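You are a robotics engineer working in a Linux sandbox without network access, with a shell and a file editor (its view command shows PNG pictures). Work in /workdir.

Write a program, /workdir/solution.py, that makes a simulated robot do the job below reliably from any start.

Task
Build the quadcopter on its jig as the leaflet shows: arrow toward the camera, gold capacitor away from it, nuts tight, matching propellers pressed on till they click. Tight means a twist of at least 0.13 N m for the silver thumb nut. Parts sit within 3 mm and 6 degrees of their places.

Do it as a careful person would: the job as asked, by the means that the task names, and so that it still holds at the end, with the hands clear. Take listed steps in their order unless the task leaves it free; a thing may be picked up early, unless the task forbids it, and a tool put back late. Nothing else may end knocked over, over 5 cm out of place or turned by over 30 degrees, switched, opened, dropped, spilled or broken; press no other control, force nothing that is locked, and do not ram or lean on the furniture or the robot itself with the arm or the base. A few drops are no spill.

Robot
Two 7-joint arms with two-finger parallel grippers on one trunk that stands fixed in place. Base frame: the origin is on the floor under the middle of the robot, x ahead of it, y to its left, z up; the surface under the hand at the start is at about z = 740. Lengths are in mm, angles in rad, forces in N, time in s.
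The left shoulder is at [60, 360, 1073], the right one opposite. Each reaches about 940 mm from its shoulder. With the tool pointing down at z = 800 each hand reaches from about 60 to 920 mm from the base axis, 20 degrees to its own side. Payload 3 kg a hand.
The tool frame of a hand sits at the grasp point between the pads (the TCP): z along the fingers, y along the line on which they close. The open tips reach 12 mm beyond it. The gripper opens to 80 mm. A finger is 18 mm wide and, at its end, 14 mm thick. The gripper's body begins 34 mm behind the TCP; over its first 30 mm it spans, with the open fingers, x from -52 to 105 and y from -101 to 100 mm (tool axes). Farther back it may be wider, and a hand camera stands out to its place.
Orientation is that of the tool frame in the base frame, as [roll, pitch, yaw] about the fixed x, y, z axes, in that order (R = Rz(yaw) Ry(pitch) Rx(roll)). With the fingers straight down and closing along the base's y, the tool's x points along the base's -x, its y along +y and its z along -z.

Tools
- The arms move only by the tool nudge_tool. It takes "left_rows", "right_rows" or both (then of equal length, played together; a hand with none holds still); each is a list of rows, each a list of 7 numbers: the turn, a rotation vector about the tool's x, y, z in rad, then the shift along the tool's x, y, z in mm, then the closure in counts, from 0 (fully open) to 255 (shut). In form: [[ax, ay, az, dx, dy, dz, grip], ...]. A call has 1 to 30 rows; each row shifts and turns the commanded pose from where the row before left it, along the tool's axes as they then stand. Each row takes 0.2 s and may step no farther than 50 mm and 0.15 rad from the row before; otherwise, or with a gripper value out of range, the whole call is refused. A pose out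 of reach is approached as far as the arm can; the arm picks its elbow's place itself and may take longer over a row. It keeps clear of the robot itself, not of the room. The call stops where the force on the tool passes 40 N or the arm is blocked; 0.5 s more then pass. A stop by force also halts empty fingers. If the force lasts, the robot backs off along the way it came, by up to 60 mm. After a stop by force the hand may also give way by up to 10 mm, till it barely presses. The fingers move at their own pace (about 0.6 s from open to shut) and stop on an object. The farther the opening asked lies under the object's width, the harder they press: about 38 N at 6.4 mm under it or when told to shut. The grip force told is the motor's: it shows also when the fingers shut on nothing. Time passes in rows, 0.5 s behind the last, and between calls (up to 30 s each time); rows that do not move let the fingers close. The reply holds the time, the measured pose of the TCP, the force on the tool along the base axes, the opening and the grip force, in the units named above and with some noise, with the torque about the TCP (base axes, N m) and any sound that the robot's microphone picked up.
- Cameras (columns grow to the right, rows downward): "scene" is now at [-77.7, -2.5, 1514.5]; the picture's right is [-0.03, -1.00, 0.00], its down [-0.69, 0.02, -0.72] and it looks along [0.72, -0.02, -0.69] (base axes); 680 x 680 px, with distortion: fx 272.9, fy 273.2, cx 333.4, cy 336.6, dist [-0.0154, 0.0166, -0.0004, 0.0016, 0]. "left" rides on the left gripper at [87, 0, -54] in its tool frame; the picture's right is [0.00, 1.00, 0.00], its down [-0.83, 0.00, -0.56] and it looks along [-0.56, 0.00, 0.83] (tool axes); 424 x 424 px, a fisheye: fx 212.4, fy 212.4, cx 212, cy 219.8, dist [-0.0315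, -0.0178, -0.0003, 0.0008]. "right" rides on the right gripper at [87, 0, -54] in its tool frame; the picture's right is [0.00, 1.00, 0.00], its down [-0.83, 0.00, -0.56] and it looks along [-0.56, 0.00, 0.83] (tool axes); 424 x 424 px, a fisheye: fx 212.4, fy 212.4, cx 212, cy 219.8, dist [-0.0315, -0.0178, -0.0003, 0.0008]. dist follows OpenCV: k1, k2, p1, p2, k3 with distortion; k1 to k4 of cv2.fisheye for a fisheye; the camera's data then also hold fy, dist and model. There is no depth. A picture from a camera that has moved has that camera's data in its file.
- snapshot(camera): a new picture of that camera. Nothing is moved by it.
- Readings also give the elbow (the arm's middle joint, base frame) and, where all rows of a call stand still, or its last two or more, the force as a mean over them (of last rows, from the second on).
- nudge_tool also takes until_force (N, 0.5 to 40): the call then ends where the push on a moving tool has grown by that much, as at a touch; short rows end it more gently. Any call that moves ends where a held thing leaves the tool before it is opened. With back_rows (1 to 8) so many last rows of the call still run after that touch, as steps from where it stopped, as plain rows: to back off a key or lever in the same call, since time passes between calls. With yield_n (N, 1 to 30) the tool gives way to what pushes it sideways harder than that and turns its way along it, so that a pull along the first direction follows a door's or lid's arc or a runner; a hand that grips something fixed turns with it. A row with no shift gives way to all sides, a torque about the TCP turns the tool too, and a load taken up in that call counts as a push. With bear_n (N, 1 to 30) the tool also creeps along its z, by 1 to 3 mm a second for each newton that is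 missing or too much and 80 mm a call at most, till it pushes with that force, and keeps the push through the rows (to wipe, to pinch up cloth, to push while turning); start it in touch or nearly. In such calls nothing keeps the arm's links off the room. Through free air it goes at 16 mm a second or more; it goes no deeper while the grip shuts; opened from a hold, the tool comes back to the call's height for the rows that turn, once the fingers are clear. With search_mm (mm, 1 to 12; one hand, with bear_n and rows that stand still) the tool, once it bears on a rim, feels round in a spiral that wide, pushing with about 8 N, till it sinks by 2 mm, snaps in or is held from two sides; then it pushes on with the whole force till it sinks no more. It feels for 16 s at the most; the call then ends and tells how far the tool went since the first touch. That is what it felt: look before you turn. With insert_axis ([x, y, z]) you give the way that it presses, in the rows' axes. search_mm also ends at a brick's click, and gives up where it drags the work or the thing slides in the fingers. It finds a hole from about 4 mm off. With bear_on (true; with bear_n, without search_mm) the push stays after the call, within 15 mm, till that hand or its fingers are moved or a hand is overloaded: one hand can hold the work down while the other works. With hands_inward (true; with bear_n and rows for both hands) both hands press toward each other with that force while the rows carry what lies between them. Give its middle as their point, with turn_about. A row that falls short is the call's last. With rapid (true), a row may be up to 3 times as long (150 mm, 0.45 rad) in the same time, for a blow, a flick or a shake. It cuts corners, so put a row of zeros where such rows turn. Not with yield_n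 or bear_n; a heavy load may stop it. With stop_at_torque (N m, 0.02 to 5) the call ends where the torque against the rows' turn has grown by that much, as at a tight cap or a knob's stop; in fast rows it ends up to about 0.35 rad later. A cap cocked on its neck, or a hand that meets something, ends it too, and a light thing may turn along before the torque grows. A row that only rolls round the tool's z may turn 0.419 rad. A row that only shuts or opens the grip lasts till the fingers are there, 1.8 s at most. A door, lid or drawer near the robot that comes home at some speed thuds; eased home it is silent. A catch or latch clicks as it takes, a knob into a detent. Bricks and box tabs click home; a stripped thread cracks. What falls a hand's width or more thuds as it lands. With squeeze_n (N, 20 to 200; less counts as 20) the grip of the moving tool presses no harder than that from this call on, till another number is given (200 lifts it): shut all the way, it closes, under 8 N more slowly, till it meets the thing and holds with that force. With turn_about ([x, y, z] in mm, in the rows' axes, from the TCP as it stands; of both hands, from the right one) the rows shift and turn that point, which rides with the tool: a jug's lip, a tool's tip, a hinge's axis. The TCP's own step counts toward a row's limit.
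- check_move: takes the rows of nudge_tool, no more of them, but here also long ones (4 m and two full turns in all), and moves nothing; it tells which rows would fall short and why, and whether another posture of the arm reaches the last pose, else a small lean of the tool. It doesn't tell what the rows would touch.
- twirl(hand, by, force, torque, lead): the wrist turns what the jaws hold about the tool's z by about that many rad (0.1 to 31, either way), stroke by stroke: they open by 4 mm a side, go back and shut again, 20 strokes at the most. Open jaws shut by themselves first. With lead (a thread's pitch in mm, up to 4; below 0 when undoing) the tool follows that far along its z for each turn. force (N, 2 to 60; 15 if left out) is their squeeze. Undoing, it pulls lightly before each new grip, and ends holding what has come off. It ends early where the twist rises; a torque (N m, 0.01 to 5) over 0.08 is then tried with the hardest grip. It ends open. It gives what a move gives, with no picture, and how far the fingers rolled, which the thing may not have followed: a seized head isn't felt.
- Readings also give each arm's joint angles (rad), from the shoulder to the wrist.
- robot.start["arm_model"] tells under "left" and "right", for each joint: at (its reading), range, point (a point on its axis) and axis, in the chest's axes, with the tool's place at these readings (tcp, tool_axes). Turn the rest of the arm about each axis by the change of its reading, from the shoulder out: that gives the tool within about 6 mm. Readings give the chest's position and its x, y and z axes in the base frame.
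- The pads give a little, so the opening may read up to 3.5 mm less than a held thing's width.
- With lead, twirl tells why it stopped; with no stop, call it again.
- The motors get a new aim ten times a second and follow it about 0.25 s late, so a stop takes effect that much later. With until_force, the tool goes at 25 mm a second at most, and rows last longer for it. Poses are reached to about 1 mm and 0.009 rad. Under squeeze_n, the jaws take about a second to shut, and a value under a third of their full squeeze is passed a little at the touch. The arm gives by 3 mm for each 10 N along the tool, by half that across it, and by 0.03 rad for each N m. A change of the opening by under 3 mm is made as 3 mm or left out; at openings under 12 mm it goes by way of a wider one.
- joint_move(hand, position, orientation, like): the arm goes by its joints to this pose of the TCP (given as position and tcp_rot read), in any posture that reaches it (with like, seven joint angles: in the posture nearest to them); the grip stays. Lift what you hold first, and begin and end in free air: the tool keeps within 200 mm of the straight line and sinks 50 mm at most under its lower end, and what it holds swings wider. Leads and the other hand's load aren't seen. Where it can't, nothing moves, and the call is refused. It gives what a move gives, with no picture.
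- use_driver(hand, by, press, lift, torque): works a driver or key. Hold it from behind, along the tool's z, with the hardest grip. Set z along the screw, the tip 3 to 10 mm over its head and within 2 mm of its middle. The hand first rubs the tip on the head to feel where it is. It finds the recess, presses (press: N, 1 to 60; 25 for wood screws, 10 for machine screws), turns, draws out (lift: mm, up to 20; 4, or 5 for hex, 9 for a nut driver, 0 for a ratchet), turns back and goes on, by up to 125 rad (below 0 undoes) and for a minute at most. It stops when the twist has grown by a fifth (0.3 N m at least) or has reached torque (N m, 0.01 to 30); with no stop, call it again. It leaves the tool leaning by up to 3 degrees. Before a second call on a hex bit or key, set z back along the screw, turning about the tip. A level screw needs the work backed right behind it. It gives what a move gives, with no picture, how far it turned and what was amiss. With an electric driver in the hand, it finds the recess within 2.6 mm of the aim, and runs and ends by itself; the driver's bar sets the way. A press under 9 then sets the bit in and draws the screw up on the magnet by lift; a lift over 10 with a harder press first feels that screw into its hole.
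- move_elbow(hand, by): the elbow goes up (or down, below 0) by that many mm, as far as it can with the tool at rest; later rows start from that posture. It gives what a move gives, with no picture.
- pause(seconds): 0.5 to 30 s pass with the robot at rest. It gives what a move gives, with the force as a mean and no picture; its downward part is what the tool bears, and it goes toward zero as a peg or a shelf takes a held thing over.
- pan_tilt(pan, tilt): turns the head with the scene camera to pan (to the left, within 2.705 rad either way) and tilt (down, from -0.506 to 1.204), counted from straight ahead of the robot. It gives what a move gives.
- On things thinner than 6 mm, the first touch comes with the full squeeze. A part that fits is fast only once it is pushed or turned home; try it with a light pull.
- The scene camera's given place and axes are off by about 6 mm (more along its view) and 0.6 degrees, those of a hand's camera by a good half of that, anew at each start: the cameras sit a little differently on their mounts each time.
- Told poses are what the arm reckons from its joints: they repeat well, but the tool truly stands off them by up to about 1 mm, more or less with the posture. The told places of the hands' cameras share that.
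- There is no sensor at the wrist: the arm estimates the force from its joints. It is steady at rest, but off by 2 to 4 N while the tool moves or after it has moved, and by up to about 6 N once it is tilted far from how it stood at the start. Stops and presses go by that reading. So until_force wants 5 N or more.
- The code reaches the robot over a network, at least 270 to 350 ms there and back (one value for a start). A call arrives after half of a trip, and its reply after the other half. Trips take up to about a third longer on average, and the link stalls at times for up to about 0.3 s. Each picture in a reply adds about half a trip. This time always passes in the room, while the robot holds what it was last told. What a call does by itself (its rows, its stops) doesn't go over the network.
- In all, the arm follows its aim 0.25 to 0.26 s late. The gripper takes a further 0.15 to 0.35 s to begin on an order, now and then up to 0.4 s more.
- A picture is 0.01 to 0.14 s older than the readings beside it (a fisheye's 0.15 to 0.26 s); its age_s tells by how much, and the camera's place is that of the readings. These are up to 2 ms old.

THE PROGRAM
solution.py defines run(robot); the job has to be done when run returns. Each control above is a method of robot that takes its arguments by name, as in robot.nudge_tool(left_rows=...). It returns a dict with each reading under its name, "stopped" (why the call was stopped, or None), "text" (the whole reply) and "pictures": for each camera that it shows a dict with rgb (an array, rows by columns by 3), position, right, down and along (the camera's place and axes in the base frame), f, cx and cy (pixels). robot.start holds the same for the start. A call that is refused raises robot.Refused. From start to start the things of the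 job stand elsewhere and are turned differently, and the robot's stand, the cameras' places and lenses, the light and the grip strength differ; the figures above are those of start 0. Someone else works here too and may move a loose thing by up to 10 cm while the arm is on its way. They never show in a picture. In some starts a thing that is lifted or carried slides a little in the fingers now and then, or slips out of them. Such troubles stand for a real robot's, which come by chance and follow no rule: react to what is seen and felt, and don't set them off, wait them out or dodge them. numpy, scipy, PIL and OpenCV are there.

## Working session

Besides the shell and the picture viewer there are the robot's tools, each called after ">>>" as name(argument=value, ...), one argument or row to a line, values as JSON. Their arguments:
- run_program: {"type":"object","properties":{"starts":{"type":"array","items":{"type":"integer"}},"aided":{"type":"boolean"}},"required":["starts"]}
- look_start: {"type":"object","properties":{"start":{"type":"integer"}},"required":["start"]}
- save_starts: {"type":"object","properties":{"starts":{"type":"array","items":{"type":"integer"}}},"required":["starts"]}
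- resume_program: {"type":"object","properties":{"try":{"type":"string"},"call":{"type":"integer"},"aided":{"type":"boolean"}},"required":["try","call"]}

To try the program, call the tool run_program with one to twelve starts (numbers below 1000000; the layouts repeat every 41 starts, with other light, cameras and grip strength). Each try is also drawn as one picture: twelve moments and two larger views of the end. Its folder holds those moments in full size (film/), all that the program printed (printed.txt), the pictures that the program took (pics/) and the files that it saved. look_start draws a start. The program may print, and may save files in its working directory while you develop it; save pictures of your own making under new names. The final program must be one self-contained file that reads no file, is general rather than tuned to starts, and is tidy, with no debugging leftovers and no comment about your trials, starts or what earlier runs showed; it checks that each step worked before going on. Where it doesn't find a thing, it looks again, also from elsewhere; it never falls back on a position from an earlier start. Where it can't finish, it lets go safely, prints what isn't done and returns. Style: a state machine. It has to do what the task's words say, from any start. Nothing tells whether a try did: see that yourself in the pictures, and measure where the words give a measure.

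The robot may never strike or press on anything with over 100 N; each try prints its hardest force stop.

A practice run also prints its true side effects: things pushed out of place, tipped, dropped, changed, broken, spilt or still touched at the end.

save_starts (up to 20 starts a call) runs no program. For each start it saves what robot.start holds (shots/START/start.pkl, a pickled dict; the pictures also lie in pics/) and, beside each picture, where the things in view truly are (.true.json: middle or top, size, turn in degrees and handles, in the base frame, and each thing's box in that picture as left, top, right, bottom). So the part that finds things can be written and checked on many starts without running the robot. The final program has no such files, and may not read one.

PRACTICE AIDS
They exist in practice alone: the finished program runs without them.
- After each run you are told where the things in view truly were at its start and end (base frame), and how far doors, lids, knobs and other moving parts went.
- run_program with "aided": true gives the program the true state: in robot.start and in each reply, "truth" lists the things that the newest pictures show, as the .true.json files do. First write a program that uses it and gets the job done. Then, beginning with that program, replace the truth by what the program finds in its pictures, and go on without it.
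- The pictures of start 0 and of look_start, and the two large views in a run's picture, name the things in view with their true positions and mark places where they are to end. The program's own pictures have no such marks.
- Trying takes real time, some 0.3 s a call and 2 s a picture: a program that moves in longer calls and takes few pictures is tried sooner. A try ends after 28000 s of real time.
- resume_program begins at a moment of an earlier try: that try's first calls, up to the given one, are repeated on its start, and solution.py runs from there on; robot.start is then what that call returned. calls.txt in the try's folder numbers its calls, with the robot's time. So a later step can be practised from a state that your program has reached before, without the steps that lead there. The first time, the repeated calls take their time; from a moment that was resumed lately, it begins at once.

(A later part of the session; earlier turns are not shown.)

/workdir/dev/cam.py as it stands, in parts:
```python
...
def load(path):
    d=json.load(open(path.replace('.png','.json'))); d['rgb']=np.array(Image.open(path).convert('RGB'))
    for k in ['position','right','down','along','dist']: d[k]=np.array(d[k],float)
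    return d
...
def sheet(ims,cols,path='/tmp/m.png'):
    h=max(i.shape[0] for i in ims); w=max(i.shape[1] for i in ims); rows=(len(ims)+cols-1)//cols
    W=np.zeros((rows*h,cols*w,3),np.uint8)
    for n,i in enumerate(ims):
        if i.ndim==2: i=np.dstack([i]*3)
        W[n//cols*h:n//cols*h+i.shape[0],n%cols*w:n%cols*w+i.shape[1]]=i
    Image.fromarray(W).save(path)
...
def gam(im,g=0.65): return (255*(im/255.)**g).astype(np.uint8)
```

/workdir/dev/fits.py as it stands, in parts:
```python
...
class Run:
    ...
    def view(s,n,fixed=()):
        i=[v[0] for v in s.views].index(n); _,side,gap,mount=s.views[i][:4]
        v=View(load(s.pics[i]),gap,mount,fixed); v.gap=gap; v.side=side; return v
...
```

```bash
cd /workdir; cat dev/lib.py dev/fits.py dev/drops.py dev/st.py dev/t_spot.py dev/t_plan.py; ls runs; ls runs/014_start7 runs/014_start7/* | head -60; du -sh runs shots; df -h . | tail -1
```

```text
import sys,pickle,glob,json,time
for _f in sorted(glob.glob('/workdir/src/*.py')): exec(compile(open(_f).read(),_f,'exec'),globals())
from PIL import Image
from cam import sheet,gam,load
np.set_printoptions(precision=2,suppress=True,linewidth=170)
def show(view,edges,crop=None,k=4,place=None,flip=True,wire=None):
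    if crop is None:
        P=np.vstack([e.pixels for e in edges]) if edges else wire; lo=np.maximum(P.min(0)-12,0).astype(int); hi=np.minimum(P.max(0)+12,423).astype(int); crop=(lo[0],lo[1],hi[0],hi[1])
    im=gam(np.clip(view.rgb[crop[1]:crop[3],crop[0]:crop[2]]*190,0,255),0.75); im=cv2.resize(im,None,fx=k,fy=k,interpolation=cv2.INTER_CUBIC)
    f=lambda p:tuple(np.round((p-crop[:2]+.5)*k-.5).astype(int))
    if wire is not None:
        for p in wire: cv2.circle(im,f(p),0,(255,0,255),-1)
    for n,e in enumerate(edges):
        er=e.errors(place[n]) if place is not None else np.zeros(len(e.pixels))
        for p,nn,d in zip(e.pixels,e.normals,er):
            cv2.line(im,f(p),f(p+d*nn),(255,0,0),1); cv2.circle(im,f(p+d*nn),0,(0,255,0) if abs(d)<.5 else (255,255,0),-1)
    return im[::-1,::-1] if flip else im
def wire(view,place,solids,others=[]):
    e=Edges.__new__(Edges); e.view=view; e._sample(place,solids)
    e._keep(view.inside(e.pixels))
    d,_=view.cast(view.rays(e.pixels),[(place,solids)]+others)
    return e.pixels[d>length(apply(place,e.points)-view.camera[:3,3])-0.4]
from lib import *
import os
def kind_of(n): return [k for k in KINDS+[JIG] if k.name==n][0]
def fmt(m):
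    v = step_of(m); return np.r_[v[:3], np.degrees(v[3:])]
class Run:
    def __init__(s,d):
        s.d=d if os.path.isdir(d) else glob.glob(f'/workdir/runs/{d}*')[0]
        s.fits,s.views=pickle.load(open(s.d+'/fits.pkl','rb'))
        s.pics=sorted(p for p in glob.glob(s.d+'/pics/*.png') if not os.path.basename(p).startswith('000'))
        s.pics.sort(key=lambda p:int(os.path.basename(p).split('_')[0]))
    def view(s,n,fixed=()):
        i=[v[0] for v in s.views].index(n); _,side,gap,mount=s.views[i][:4]
        v=View(load(s.pics[i]),gap,mount,fixed); v.gap=gap; v.side=side; return v
    def fit(s,n,name=None):
        return [f for f in s.fits if n in [v[0] for v in f['views']] and (name is None or name in f['kind'][0])]
def over(v,place,kind,k=4,others=[],pad=14):
    w=wire(v,place,kind.solids,[v.hand]+others)
    P=v.pixels(apply(place,kind.frame)); lo=np.maximum(P.min(0)-pad,0).astype(int); hi=np.minimum(P.max(0)+pad,423).astype(int)
    return show(v,[],crop=(lo[0],lo[1],hi[0],hi[1]),k=k,wire=w)
from fits import *
import re
def drops(d):
    r=Run(d); L=open(r.d+'/log.txt').read().splitlines(); out=[]; last=0
    for i,l in enumerate(L):
        m=re.match(r'\[(\d+)\]',l)
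        if m: last=int(m[1])
        if 'DROPPED' in l:
            nxt=int(re.match(r'\[(\d+)\]',[x for x in L[i:] if x.startswith('[')][0])[1])
            name=l.split('DROPPED ')[1].split(' carry')[0].split(' set_down')[0]
            at=np.array(l.split('[')[1].strip(' ]').split(),float)
            ns=[v[0] for v in r.views if last<v[0]<=nxt]
            key=name.split()[-1]; key={'controller':name}.get(key,key)
            before=[t for v in r.views if v[0]<=last for t in v[4] or []]
            ts=[t for v in r.views if v[0] in ns for t in v[4] if key in t['name']]
            new=[t for t in ts if not any(b['name']==t['name'] and length(np.subtract(b['centre'],t['centre']))<1.5 for b in before)]
            t=min(new,key=lambda t:length(np.subtract(t['centre'][:2],at[:2]))) if new else None
            out.append((r,name,at,ns,t,'INDUCED' in L[i-1]))
    return out
if __name__=='__main__':
    ims=[]
    for d in ['014_start7','014_start9','014_start11','012_start0']:
        for r,name,at,ns,t,ind in drops(d):
            c=np.array(t['centre']) if t else np.r_[at[:2],765]
            print(d[-2:],name[-12:],'' if ind else 'REAL',at.round(), t and (c.astype(int).tolist(),t['tilt']),sep=' ')
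            v=r.view(ns[1 if len(ns)>1 else 0]); p=v.pixels(c); h=int(212*(75 if 'arm' in name or 'prop' in name or 'plate' in name else 45)/length(c-v.camera[:3,3]))
            im=cv2.getRectSubPix(v.rgb,(2*h,2*h),tuple(map(float,p))); im=cv2.resize(gam(np.clip(im*190,0,255),.75),(200,200),interpolation=cv2.INTER_CUBIC)[::-1,::-1].copy()
            cv2.putText(im,f'{d[-2:]} {name[-6:]} {t and t["tilt"]}',(2,12),0,.45,(255,255,0),1); ims.append(im)
    sheet(ims,8)
from fits import *
src=open('/workdir/dev/hooks.py').read()
exec(src[src.index('class Up('):src.index('def save(')])
def state(path):
    u=Up(open(path,'rb')); u.robot=None; return u.load()[0]
def states(d,name='choose_part'):
    return sorted(glob.glob(glob.glob(f'/workdir/runs/{d}*')[0]+f'/states/*_{name}.pkl'),key=lambda p:int(os.path.basename(p).split('_')[0]))
def gmap(job,extra=()):
    g=job.ground; im=np.dstack([g.shares['wood'],g.shares['paper'],g.shares['table']]); im=cv2.resize((im*200).astype(np.uint8),None,fx=2,fy=2,interpolation=0)
    for pts,col in [(job.obstacles()[::3],(255,255,255))]+list(extra):
        c=((pts[:,:2]-g.points[0,0,:2])/2.5+1).astype(int); ok=(c>=0).all(1)&(c<im.shape[:2]).all(1); c=c[ok&(pts[:,2]>752)] if col==(255,255,255) else c[ok]; im[c[:,0],c[:,1]]=col
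    return im[::-1,::-1]
from lib import *
def truth_pose(t):
    n=t['name'].replace('small ','').replace('silver ',''); k=[k for k in KINDS if k.name==n][0]
    yaw=np.radians(t['yaw'])+(np.pi/2 if k in(SPEED_CONTROLLER,FLIGHT_CONTROLLER,PLATE) else 0)
    return k,flat(*t['centre'][:2],t['foot_top_z'][0],yaw)@pose((49 if 'arm' in n else -4 if k is SPEED_CONTROLLER else 0,0,0))
def truths(s):
    T=json.load(open(f'/workdir/shots/{s}/pics/000_scene.true.json')); T=T if isinstance(T,list) else T['things']
    T=[truth_pose(t) for t in T]
    n=[p for k,p in T if k is NUT][0]; S=sorted([p for k,p in T if k is SLEEVE],key=lambda p:-p[1,3])
    return T+[(NUT,pose(p[:3,3]-S[0][:3,3])@n) for p in S[1:]]
if __name__=='__main__':
  good={k.name:[] for k in KINDS}; bad={k.name:[] for k in KINDS}; err={k.name:[] for k in KINDS}; miss=0
  for s in range(int(sys.argv[1]),int(sys.argv[2])):
    st=pickle.load(open(f'/workdir/shots/{s}/start.pkl','rb')); T=truths(s); t0=time.time()
    for h,kinds in (('left',KINDS[:4]),('right',KINDS[4:])):
        v=View(st['pictures'][h],80,MOUNT)
        for k in kinds:
            F=spot(v,k,740,lambda p:540<p[0]<1000 and abs(p[1])<600 and length(p[:2]-v.camera[:2,3])<450)
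            for sc,P in F:
                d=[(length(P[:3,3]-Q[:3,3]),np.degrees(wrap(yaw_of(P)-yaw_of(Q),k.period)) if k.period else 0) for kk,Q in T if kk is k]
                d=min(d) if d else (99,0)
                if d[0]<16 and abs(d[1])<20: good[k.name].append(sc); err[k.name].append(d)
                else:
                    bad[k.name].append(sc)
                    if sc>.5: print(s,k.name,sc,P[:3,3],d)
    print(s,round(time.time()-t0,1),end='; ',flush=True)
  print()
  for k in good: print(k,len(good[k]),np.percentile(good[k],[0,5,25,50]),'bad',len(bad[k]),np.sort(bad[k])[-4:],'err',np.abs(err[k]).max(0))
from t_spot import *
class FakeRobot:
    def __init__(s,st): s.start=st
for s in range(int(sys.argv[1]),int(sys.argv[2])):
    st=pickle.load(open(f'/workdir/shots/{s}/start.pkl','rb')); t0=time.time()
    hands=[Hand(FakeRobot(st),h) for h in ('left','right')]
    loose=[Thing(k,p) for k,p in truths(s)]; jig=flat(750,0,740); fixed=[Thing(JIG,jig)]
    G=Ground(740)
    for h in ('left','right'): G.add(View(st['pictures'][h],80,MOUNT,[(jig,JIG.solids)]))
    leaf=np.array([(900+z*.25,y,740+z) for y in range(-60,100,5) for z in range(0,300,8)]); out=[]
    for stp in leaflet():
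        seat=(stp.base.part.place if stp.base else jig)@stp.seat
        c=[t for t in loose if t.kind is stp.kind]
        if not c: out.append('missing'); continue
        th=min(c,key=lambda t:length(t.place[:2,3]-seat[:2,3])); loose.remove(th); txt=''
        for leg in range(3):
            pts=np.vstack([apply(t.place,t.kind.frame) for t in loose+fixed]+[leaf,G.wood()])
            rests=[(1+abs(y)/60+abs(x-600)/40,flat(x,y,740,yaw)@pose(-th.kind.frame.mean(0)*(1,1,0))) for x in (590,615) for y in (0,-50,50) for yaw in np.arange(0,th.kind.period or .1,np.pi/4)]
            rests=[r for r in rests if G.bare(apply(r[1],th.kind.frame),10)]
            m=plan(hands,th.kind,th.place,seat,pts,740,rests)
            if m is None: txt+=' NONE'; break
            txt+=f'{m.hand.side[0]}{m.grip.lean}:{m.cost:.0f}'
            if m.rest is None: break
            txt+='>'; th.place=m.rest
        th.place=seat; stp.part=th; fixed.append(th); out.append(txt)
    print(s,round(leaf[:,0].min()),' '.join(out),f'{time.time()-t0:.0f}s',flush=True)
002_start1
004_start1
005_start1
006_start1
006_start5
006_start8
007_start1
007_start5
007_start8
008_start1
009_start1
010_start8
011_start1
011_start5
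012_start0
012_start2
012_start3
012_start4
012_start6
012_start8
014_start11
014_start7
014_start9
015_start8
runs/014_start7/calls.txt
runs/014_start7/film.png
runs/014_start7/fits.pkl
runs/014_start7/log.txt
runs/014_start7/printed.txt
runs/014_start7/solution.py

runs/014_start7:
calls.txt
film
film.png
fits.pkl
log.txt
pics
printed.txt
solution.py
states

runs/014_start7/film:
00_0s.png
01_47s.png
02_85s.png
03_127s.png
04_181s.png
05_261s.png
06_377s.png
07_520s.png
08_715s.png
09_838s.png
10_983s.png
11_1128s.png

runs/014_start7/pics:
000_left.json
000_left.png
000_right.json
000_right.png
000_scene.json
000_scene.png
006_left.json
006_left.png
010_left.json
010_left.png
012_left.json
012_left.png
015_left.json
015_left.png
019_left.json
019_left.png
022_left.json
022_left.png
024_left.json
024_left.png
033_right.json
033_right.png
036_right.json
036_right.png
040_right.json
040_right.png
045_right.json
2.7G	runs
138M	shots
/dev/vda        252G  4.2G   77G   6% /
```

View /workdir/start0/pics/000_scene.png

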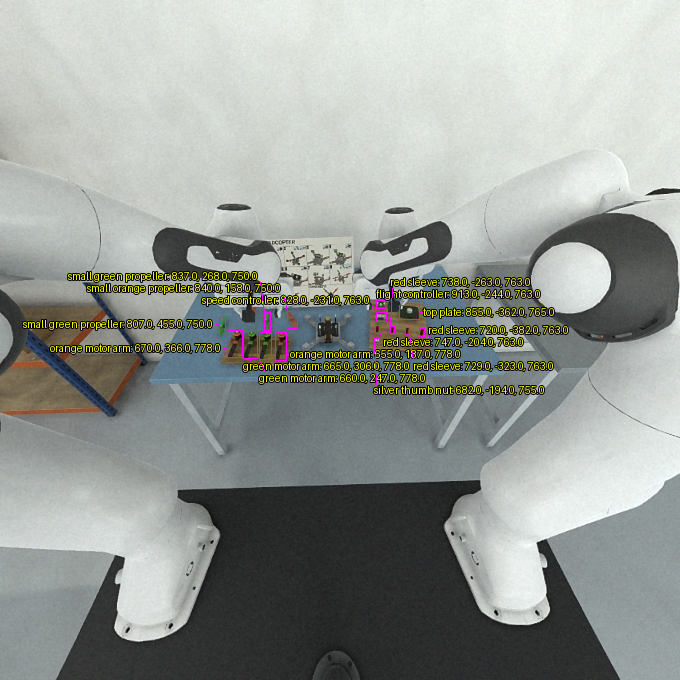

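```bash
cd /workdir/dev; export OMP_NUM_THREADS=1; cat cam.py | tail -30; python3 - <<'P'
from fits import *
r=Run('012_start2')
L=open(r.d+'/log.txt').read().splitlines()
print('\n'.join(L[:40]))
print([v[0] for v in r.views][:30])
ns=[v[0] for v in r.views][13:19]
sheet([gam(np.clip(r.view(n).rgb*190,0,255),.75)[::-1,::-1] for n in ns],3)
P
```

```text
    i,j=np.meshgrid(np.arange(nx)-nx/2,np.arange(ny)-ny/2)
    P=np.asarray(o,float)+res*(i[...,None]*np.asarray(ex,float)+j[...,None]*np.asarray(ey,float))
    uv=proj(c,P).astype(np.float32)
    return cv2.remap(c['rgb'],uv[...,0],uv[...,1],interp)
def persp(c,target,half_mm,n=800):
    t=np.asarray(target,float); d=t-c['position']; d/=np.linalg.norm(d)
    ex=np.cross(d,[0,0,1.]); 
    if np.linalg.norm(ex)<0.05: ex=np.array([0,-1.,0])
    ex/=np.linalg.norm(ex); ey=np.cross(d,ex)
    return plane(c,t,ex,ey,n,n,2*half_mm/n)
def sheet(ims,cols,path='/tmp/m.png'):
    h=max(i.shape[0] for i in ims); w=max(i.shape[1] for i in ims); rows=(len(ims)+cols-1)//cols
    W=np.zeros((rows*h,cols*w,3),np.uint8)
    for n,i in enumerate(ims):
        if i.ndim==2: i=np.dstack([i]*3)
        W[n//cols*h:n//cols*h+i.shape[0],n%cols*w:n%cols*w+i.shape[1]]=i
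    Image.fromarray(W).save(path)
def grid(im,x0,y0,scale,step=10):
    im=np.ascontiguousarray(im).copy()
    h,w=im.shape[:2]
    for u in range(int(np.ceil(x0/step))*step,int(x0+w/scale),step):
        X=int((u-x0+0.5)*scale); cv2.line(im,(X,0),(X,8),(255,255,0),1)
        if u%(2*step)==0: cv2.putText(im,str(u),(X-12,22),0,0.4,(255,255,0),1)
        for v in range(int(np.ceil(y0/step))*step,int(y0+h/scale),step):
            Y=int((v-y0+0.5)*scale); im[max(Y-1,0):Y+1,max(X-1,0):X+1]=(255,0,255)
    for v in range(int(np.ceil(y0/step))*step,int(y0+h/scale),step):
        Y=int((v-y0+0.5)*scale); cv2.line(im,(0,Y),(8,Y),(255,255,0),1)
        if v%(2*step)==0: cv2.putText(im,str(v),(10,Y+4),0,0.4,(255,255,0),1)
    return im
def gam(im,g=0.65): return (255*(im/255.)**g).astype(np.uint8)
[0] find_jig  (0s)
[5] calibrate  (6s)
   refine ['jig'] [9] d [-4.01  0.28  4.79  0.01 -0.55 -0.1 ] at [751.56   2.58 744.79  -0.1 ] agreed 0.90
   refine ['jig'] [11] d [-2.44  0.24  4.02  0.02 -0.61 -0.06] at [753.13   2.54 744.02  -0.06] agreed 0.84
   refine ['jig'] [14] d [-0.85 -0.85  3.79  0.47 -0.34  0.  ] at [748.9    3.79 743.79   0.  ] agreed 0.87
   refine ['jig'] [16] d [-1.56  5.47  4.31 -0.36 -0.24 -0.04] at [753.2   -0.71 744.31  -0.04] agreed 0.87
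   refine ['jig'] [19] d [-2.94  0.16  3.77 -0.3   0.1  -0.07] at [751.63  -3.2  743.77  -0.07] agreed 0.83
   refine ['jig'] [24] d [ 0.34 -0.98  3.47 -0.04  0.39 -0.03] at [747.62  -2.66 743.47  -0.03] agreed 0.78
   refine ['jig'] [30] d [-0.24  0.41 -0.63  0.27 -0.22 -0.2 ] at [749.97  -2.45 739.53  -0.19] agreed 0.91
   refine ['jig'] [32] d [-0.36 -0.18 -0.41  0.17 -0.31 -0.32] at [749.88  -2.76 739.74  -0.31] agreed 0.86
   refine ['jig'] [34] d [ 1.39 -1.34 -0.95  0.08 -0.28 -0.31] at [747.58   0.35 739.21  -0.3 ] agreed 0.86
   refine ['jig'] [37] d [-0.01 -0.16 -0.75  0.18 -0.02 -0.2 ] at [752.79  -1.06 739.41  -0.19] agreed 0.87
   refine ['jig'] [39] d [ 0.41 -0.6  -0.67  0.08 -0.15 -0.28] at [753.84   0.38 739.49  -0.27] agreed 0.83
   refine ['jig'] [41] d [ 1.67  0.6  -0.64  0.03 -0.14 -0.26] at [752.36   3.45 739.51  -0.25] agreed 0.82
   mount [-2.8  -3.15  1.61  0.45  0.07 -0.03]
   mount [ 2.74  1.57 -0.25  0.09  0.09 -0.27]
   jig [750.42   0.29 740.32   0.     0.     0.01]
[41] survey  (59s)
    thumb nut [ 608.96 -286.55  748.32    0.  ]
    thumb nut [ 612.01 -227.15  748.32    0.  ]
    thumb nut [ 604.16 -344.21  748.32    0.  ]
    red sleeve [ 674.44 -294.37  748.32    0.  ]
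    red sleeve [ 677.98 -234.72  748.32    0.  ]
    thumb nut [ 760.51 -265.67  748.32    0.  ]
    orange motor arm [673.77 211.94 762.32  -2.  ]
    top plate [ 798.53 -377.75  758.32   -8.  ]
    red sleeve [ 670.54 -352.51  748.32    0.  ]
    flight controller [ 845.61 -257.07  758.32   -4.  ]
    red sleeve [ 667.15 -412.26  748.32    0.  ]
    orange propeller [769.86 153.6  740.32 158.  ]
    green motor arm [675.62 274.84 762.32   2.  ]
    green motor arm [675.55 336.63 762.32   4.  ]
    green propeller [859.89 250.35 740.32  30.  ]
    green propeller [844.82 433.97 740.32 161.  ]
    orange motor arm [673.75 393.26 762.32   0.  ]
[61] next_step  (85s)
[61] choose_part far left motor arm (85s)
   plan left grip [ 43.66   0.   -10.61   0.   -12.     0.  ] cost 8.2  twist 12 spare 254
[61] measure_part far left motor arm (86s)
   refine ['green motor arm'] [63, 65] d [-0.68 -1.37 -1.31 -0.    0.   -1.88] at [674.98 273.45 761.02   0.12] agreed 0.87
[5, 9, 11, 14, 16, 19, 24, 30, 32, 34, 37, 39, 41, 43, 47, 49, 55, 57, 61, 63, 65, 73, 79, 84, 86, 97, 105, 112, 114, 124]
```

View /tmp/m.png

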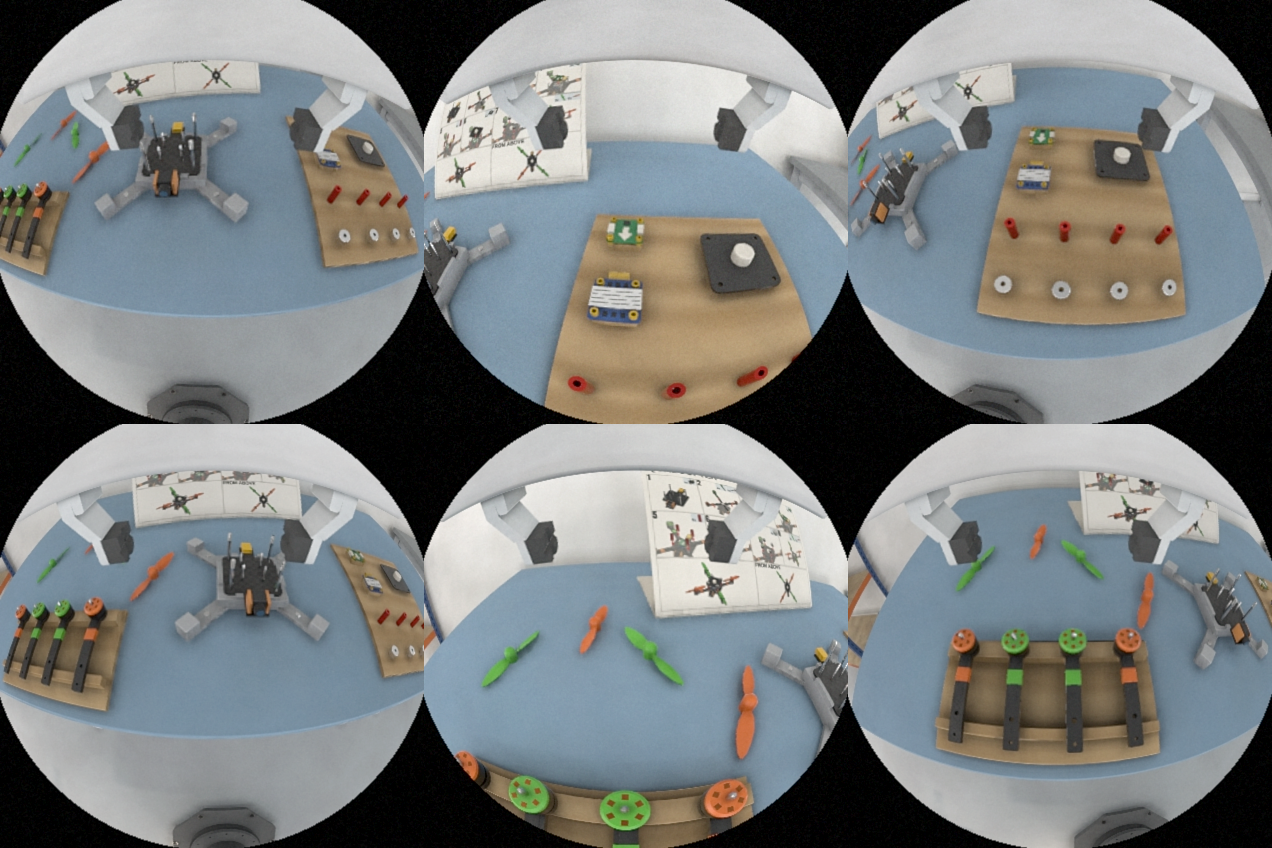

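```bash
cd /workdir/dev; export OMP_NUM_THREADS=1; python3 drops.py | cut -c1-110; python3 - <<'P'
import pickle,numpy as np
C=np.array([pickle.load(open(f'/workdir/shots/{s}/start.pkl','rb'))['chest position'] for s in range(40)]); print(C.min(0),C.max(0))
P
```

```text
t7 ft motor arm  [807.  58. 828.] ([806, 56, 809], 31)
t7 ht motor arm  [702. -69. 841.] ([802, -133, 751], 90)
t7 ht motor arm  [663.  63. 836.] ([659, 110, 779], 0)
t7 d controller  [ 779. -273.  841.] ([793, -298, 763], 0)
t7 t controller  [ 733. -115.  842.] ([748, -164, 745], 0)
t7  left sleeve  [781.  31. 845.] ([812, 19, 755], 142)
t7 right sleeve  [724. -58. 853.] ([721, -99, 755], 0)
t7 right sleeve  [ 691. -251.  853.] ([687, -279, 763], 0)
t7  left sleeve  [681. -59. 852.] ([680, -109, 755], 0)
t7 top plate  [708. -22. 843.] ([719, -75, 776], 5)
t7 far left nut  [705.  49. 845.] ([681, 37, 749], 90)
t7 ar right nut  [ 667. -208.  845.] None
t7 ar right nut  [ 630. -306.  843.] None
t7 ear left nut  [672. -57. 845.] None
t7 ft propeller  [835.  88. 818.] ([837, 88, 773], 0)
t7 ht propeller  [619. -25. 843.] None
t7 ht propeller  [770. 406. 841.] ([777, 448, 750], 0)
t7 ft propeller  [662.  86. 820.] ([599, 56, 749], 96)
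t9 ft motor arm  [719. 131. 837.] ([696, 173, 756], 0)
t9 ht motor arm  [626. -28. 841.] ([597, -19, 756], 0)
t9 ft motor arm  [697.  55. 826.] ([694, 56, 809], 31)
11 ft motor arm  [682. 190. 837.] ([664, 217, 778], 0)
11 ft motor arm  [680. 346. 836.] None
11 d controller  [ 761. -176.  841.] ([773, -217, 760], 19)
11 t controller  [747.  -0. 810.] ([743, -2, 780], 48)
11  left sleeve  [705. -36. 854.] ([716, -92, 755], 0)
11 right sleeve  [744. -49. 852.] ([707, -95, 755], 0)
11 right sleeve  [718. -33. 843.] ([718, -32, 784], 0)
11  left sleeve  [ 679. -304.  852.] None
11 top plate  [ 784. -328.  842.] ([812, -351, 765], 0)
11 far left nut  [782.  31. 835.] ([774, 24, 773], 90)
11 ar right nut  [715. -79. 845.] None
11 ar right nut  [ 669. -168.  844.] None
11 ear left nut  [718.  31. 833.] None
11 ft propeller  [837.  87. 817.] ([856, 70, 748], 90)
11 ht propeller  [658. -45. 843.] ([622, -12, 750], 0)
11 ht propeller  [669.  45. 841.] ([665, 119, 750], 0)
11 ft propeller  [766. 282. 841.] ([785, 325, 750], 153)
t0 top plate REAL [ 776. -306.  845.] ([783, -337, 755], 0)
[-2.0000e-01 -2.0000e-01  1.0728e+03] [3.0000e-01 2.0000e-01 1.0732e+03]
```

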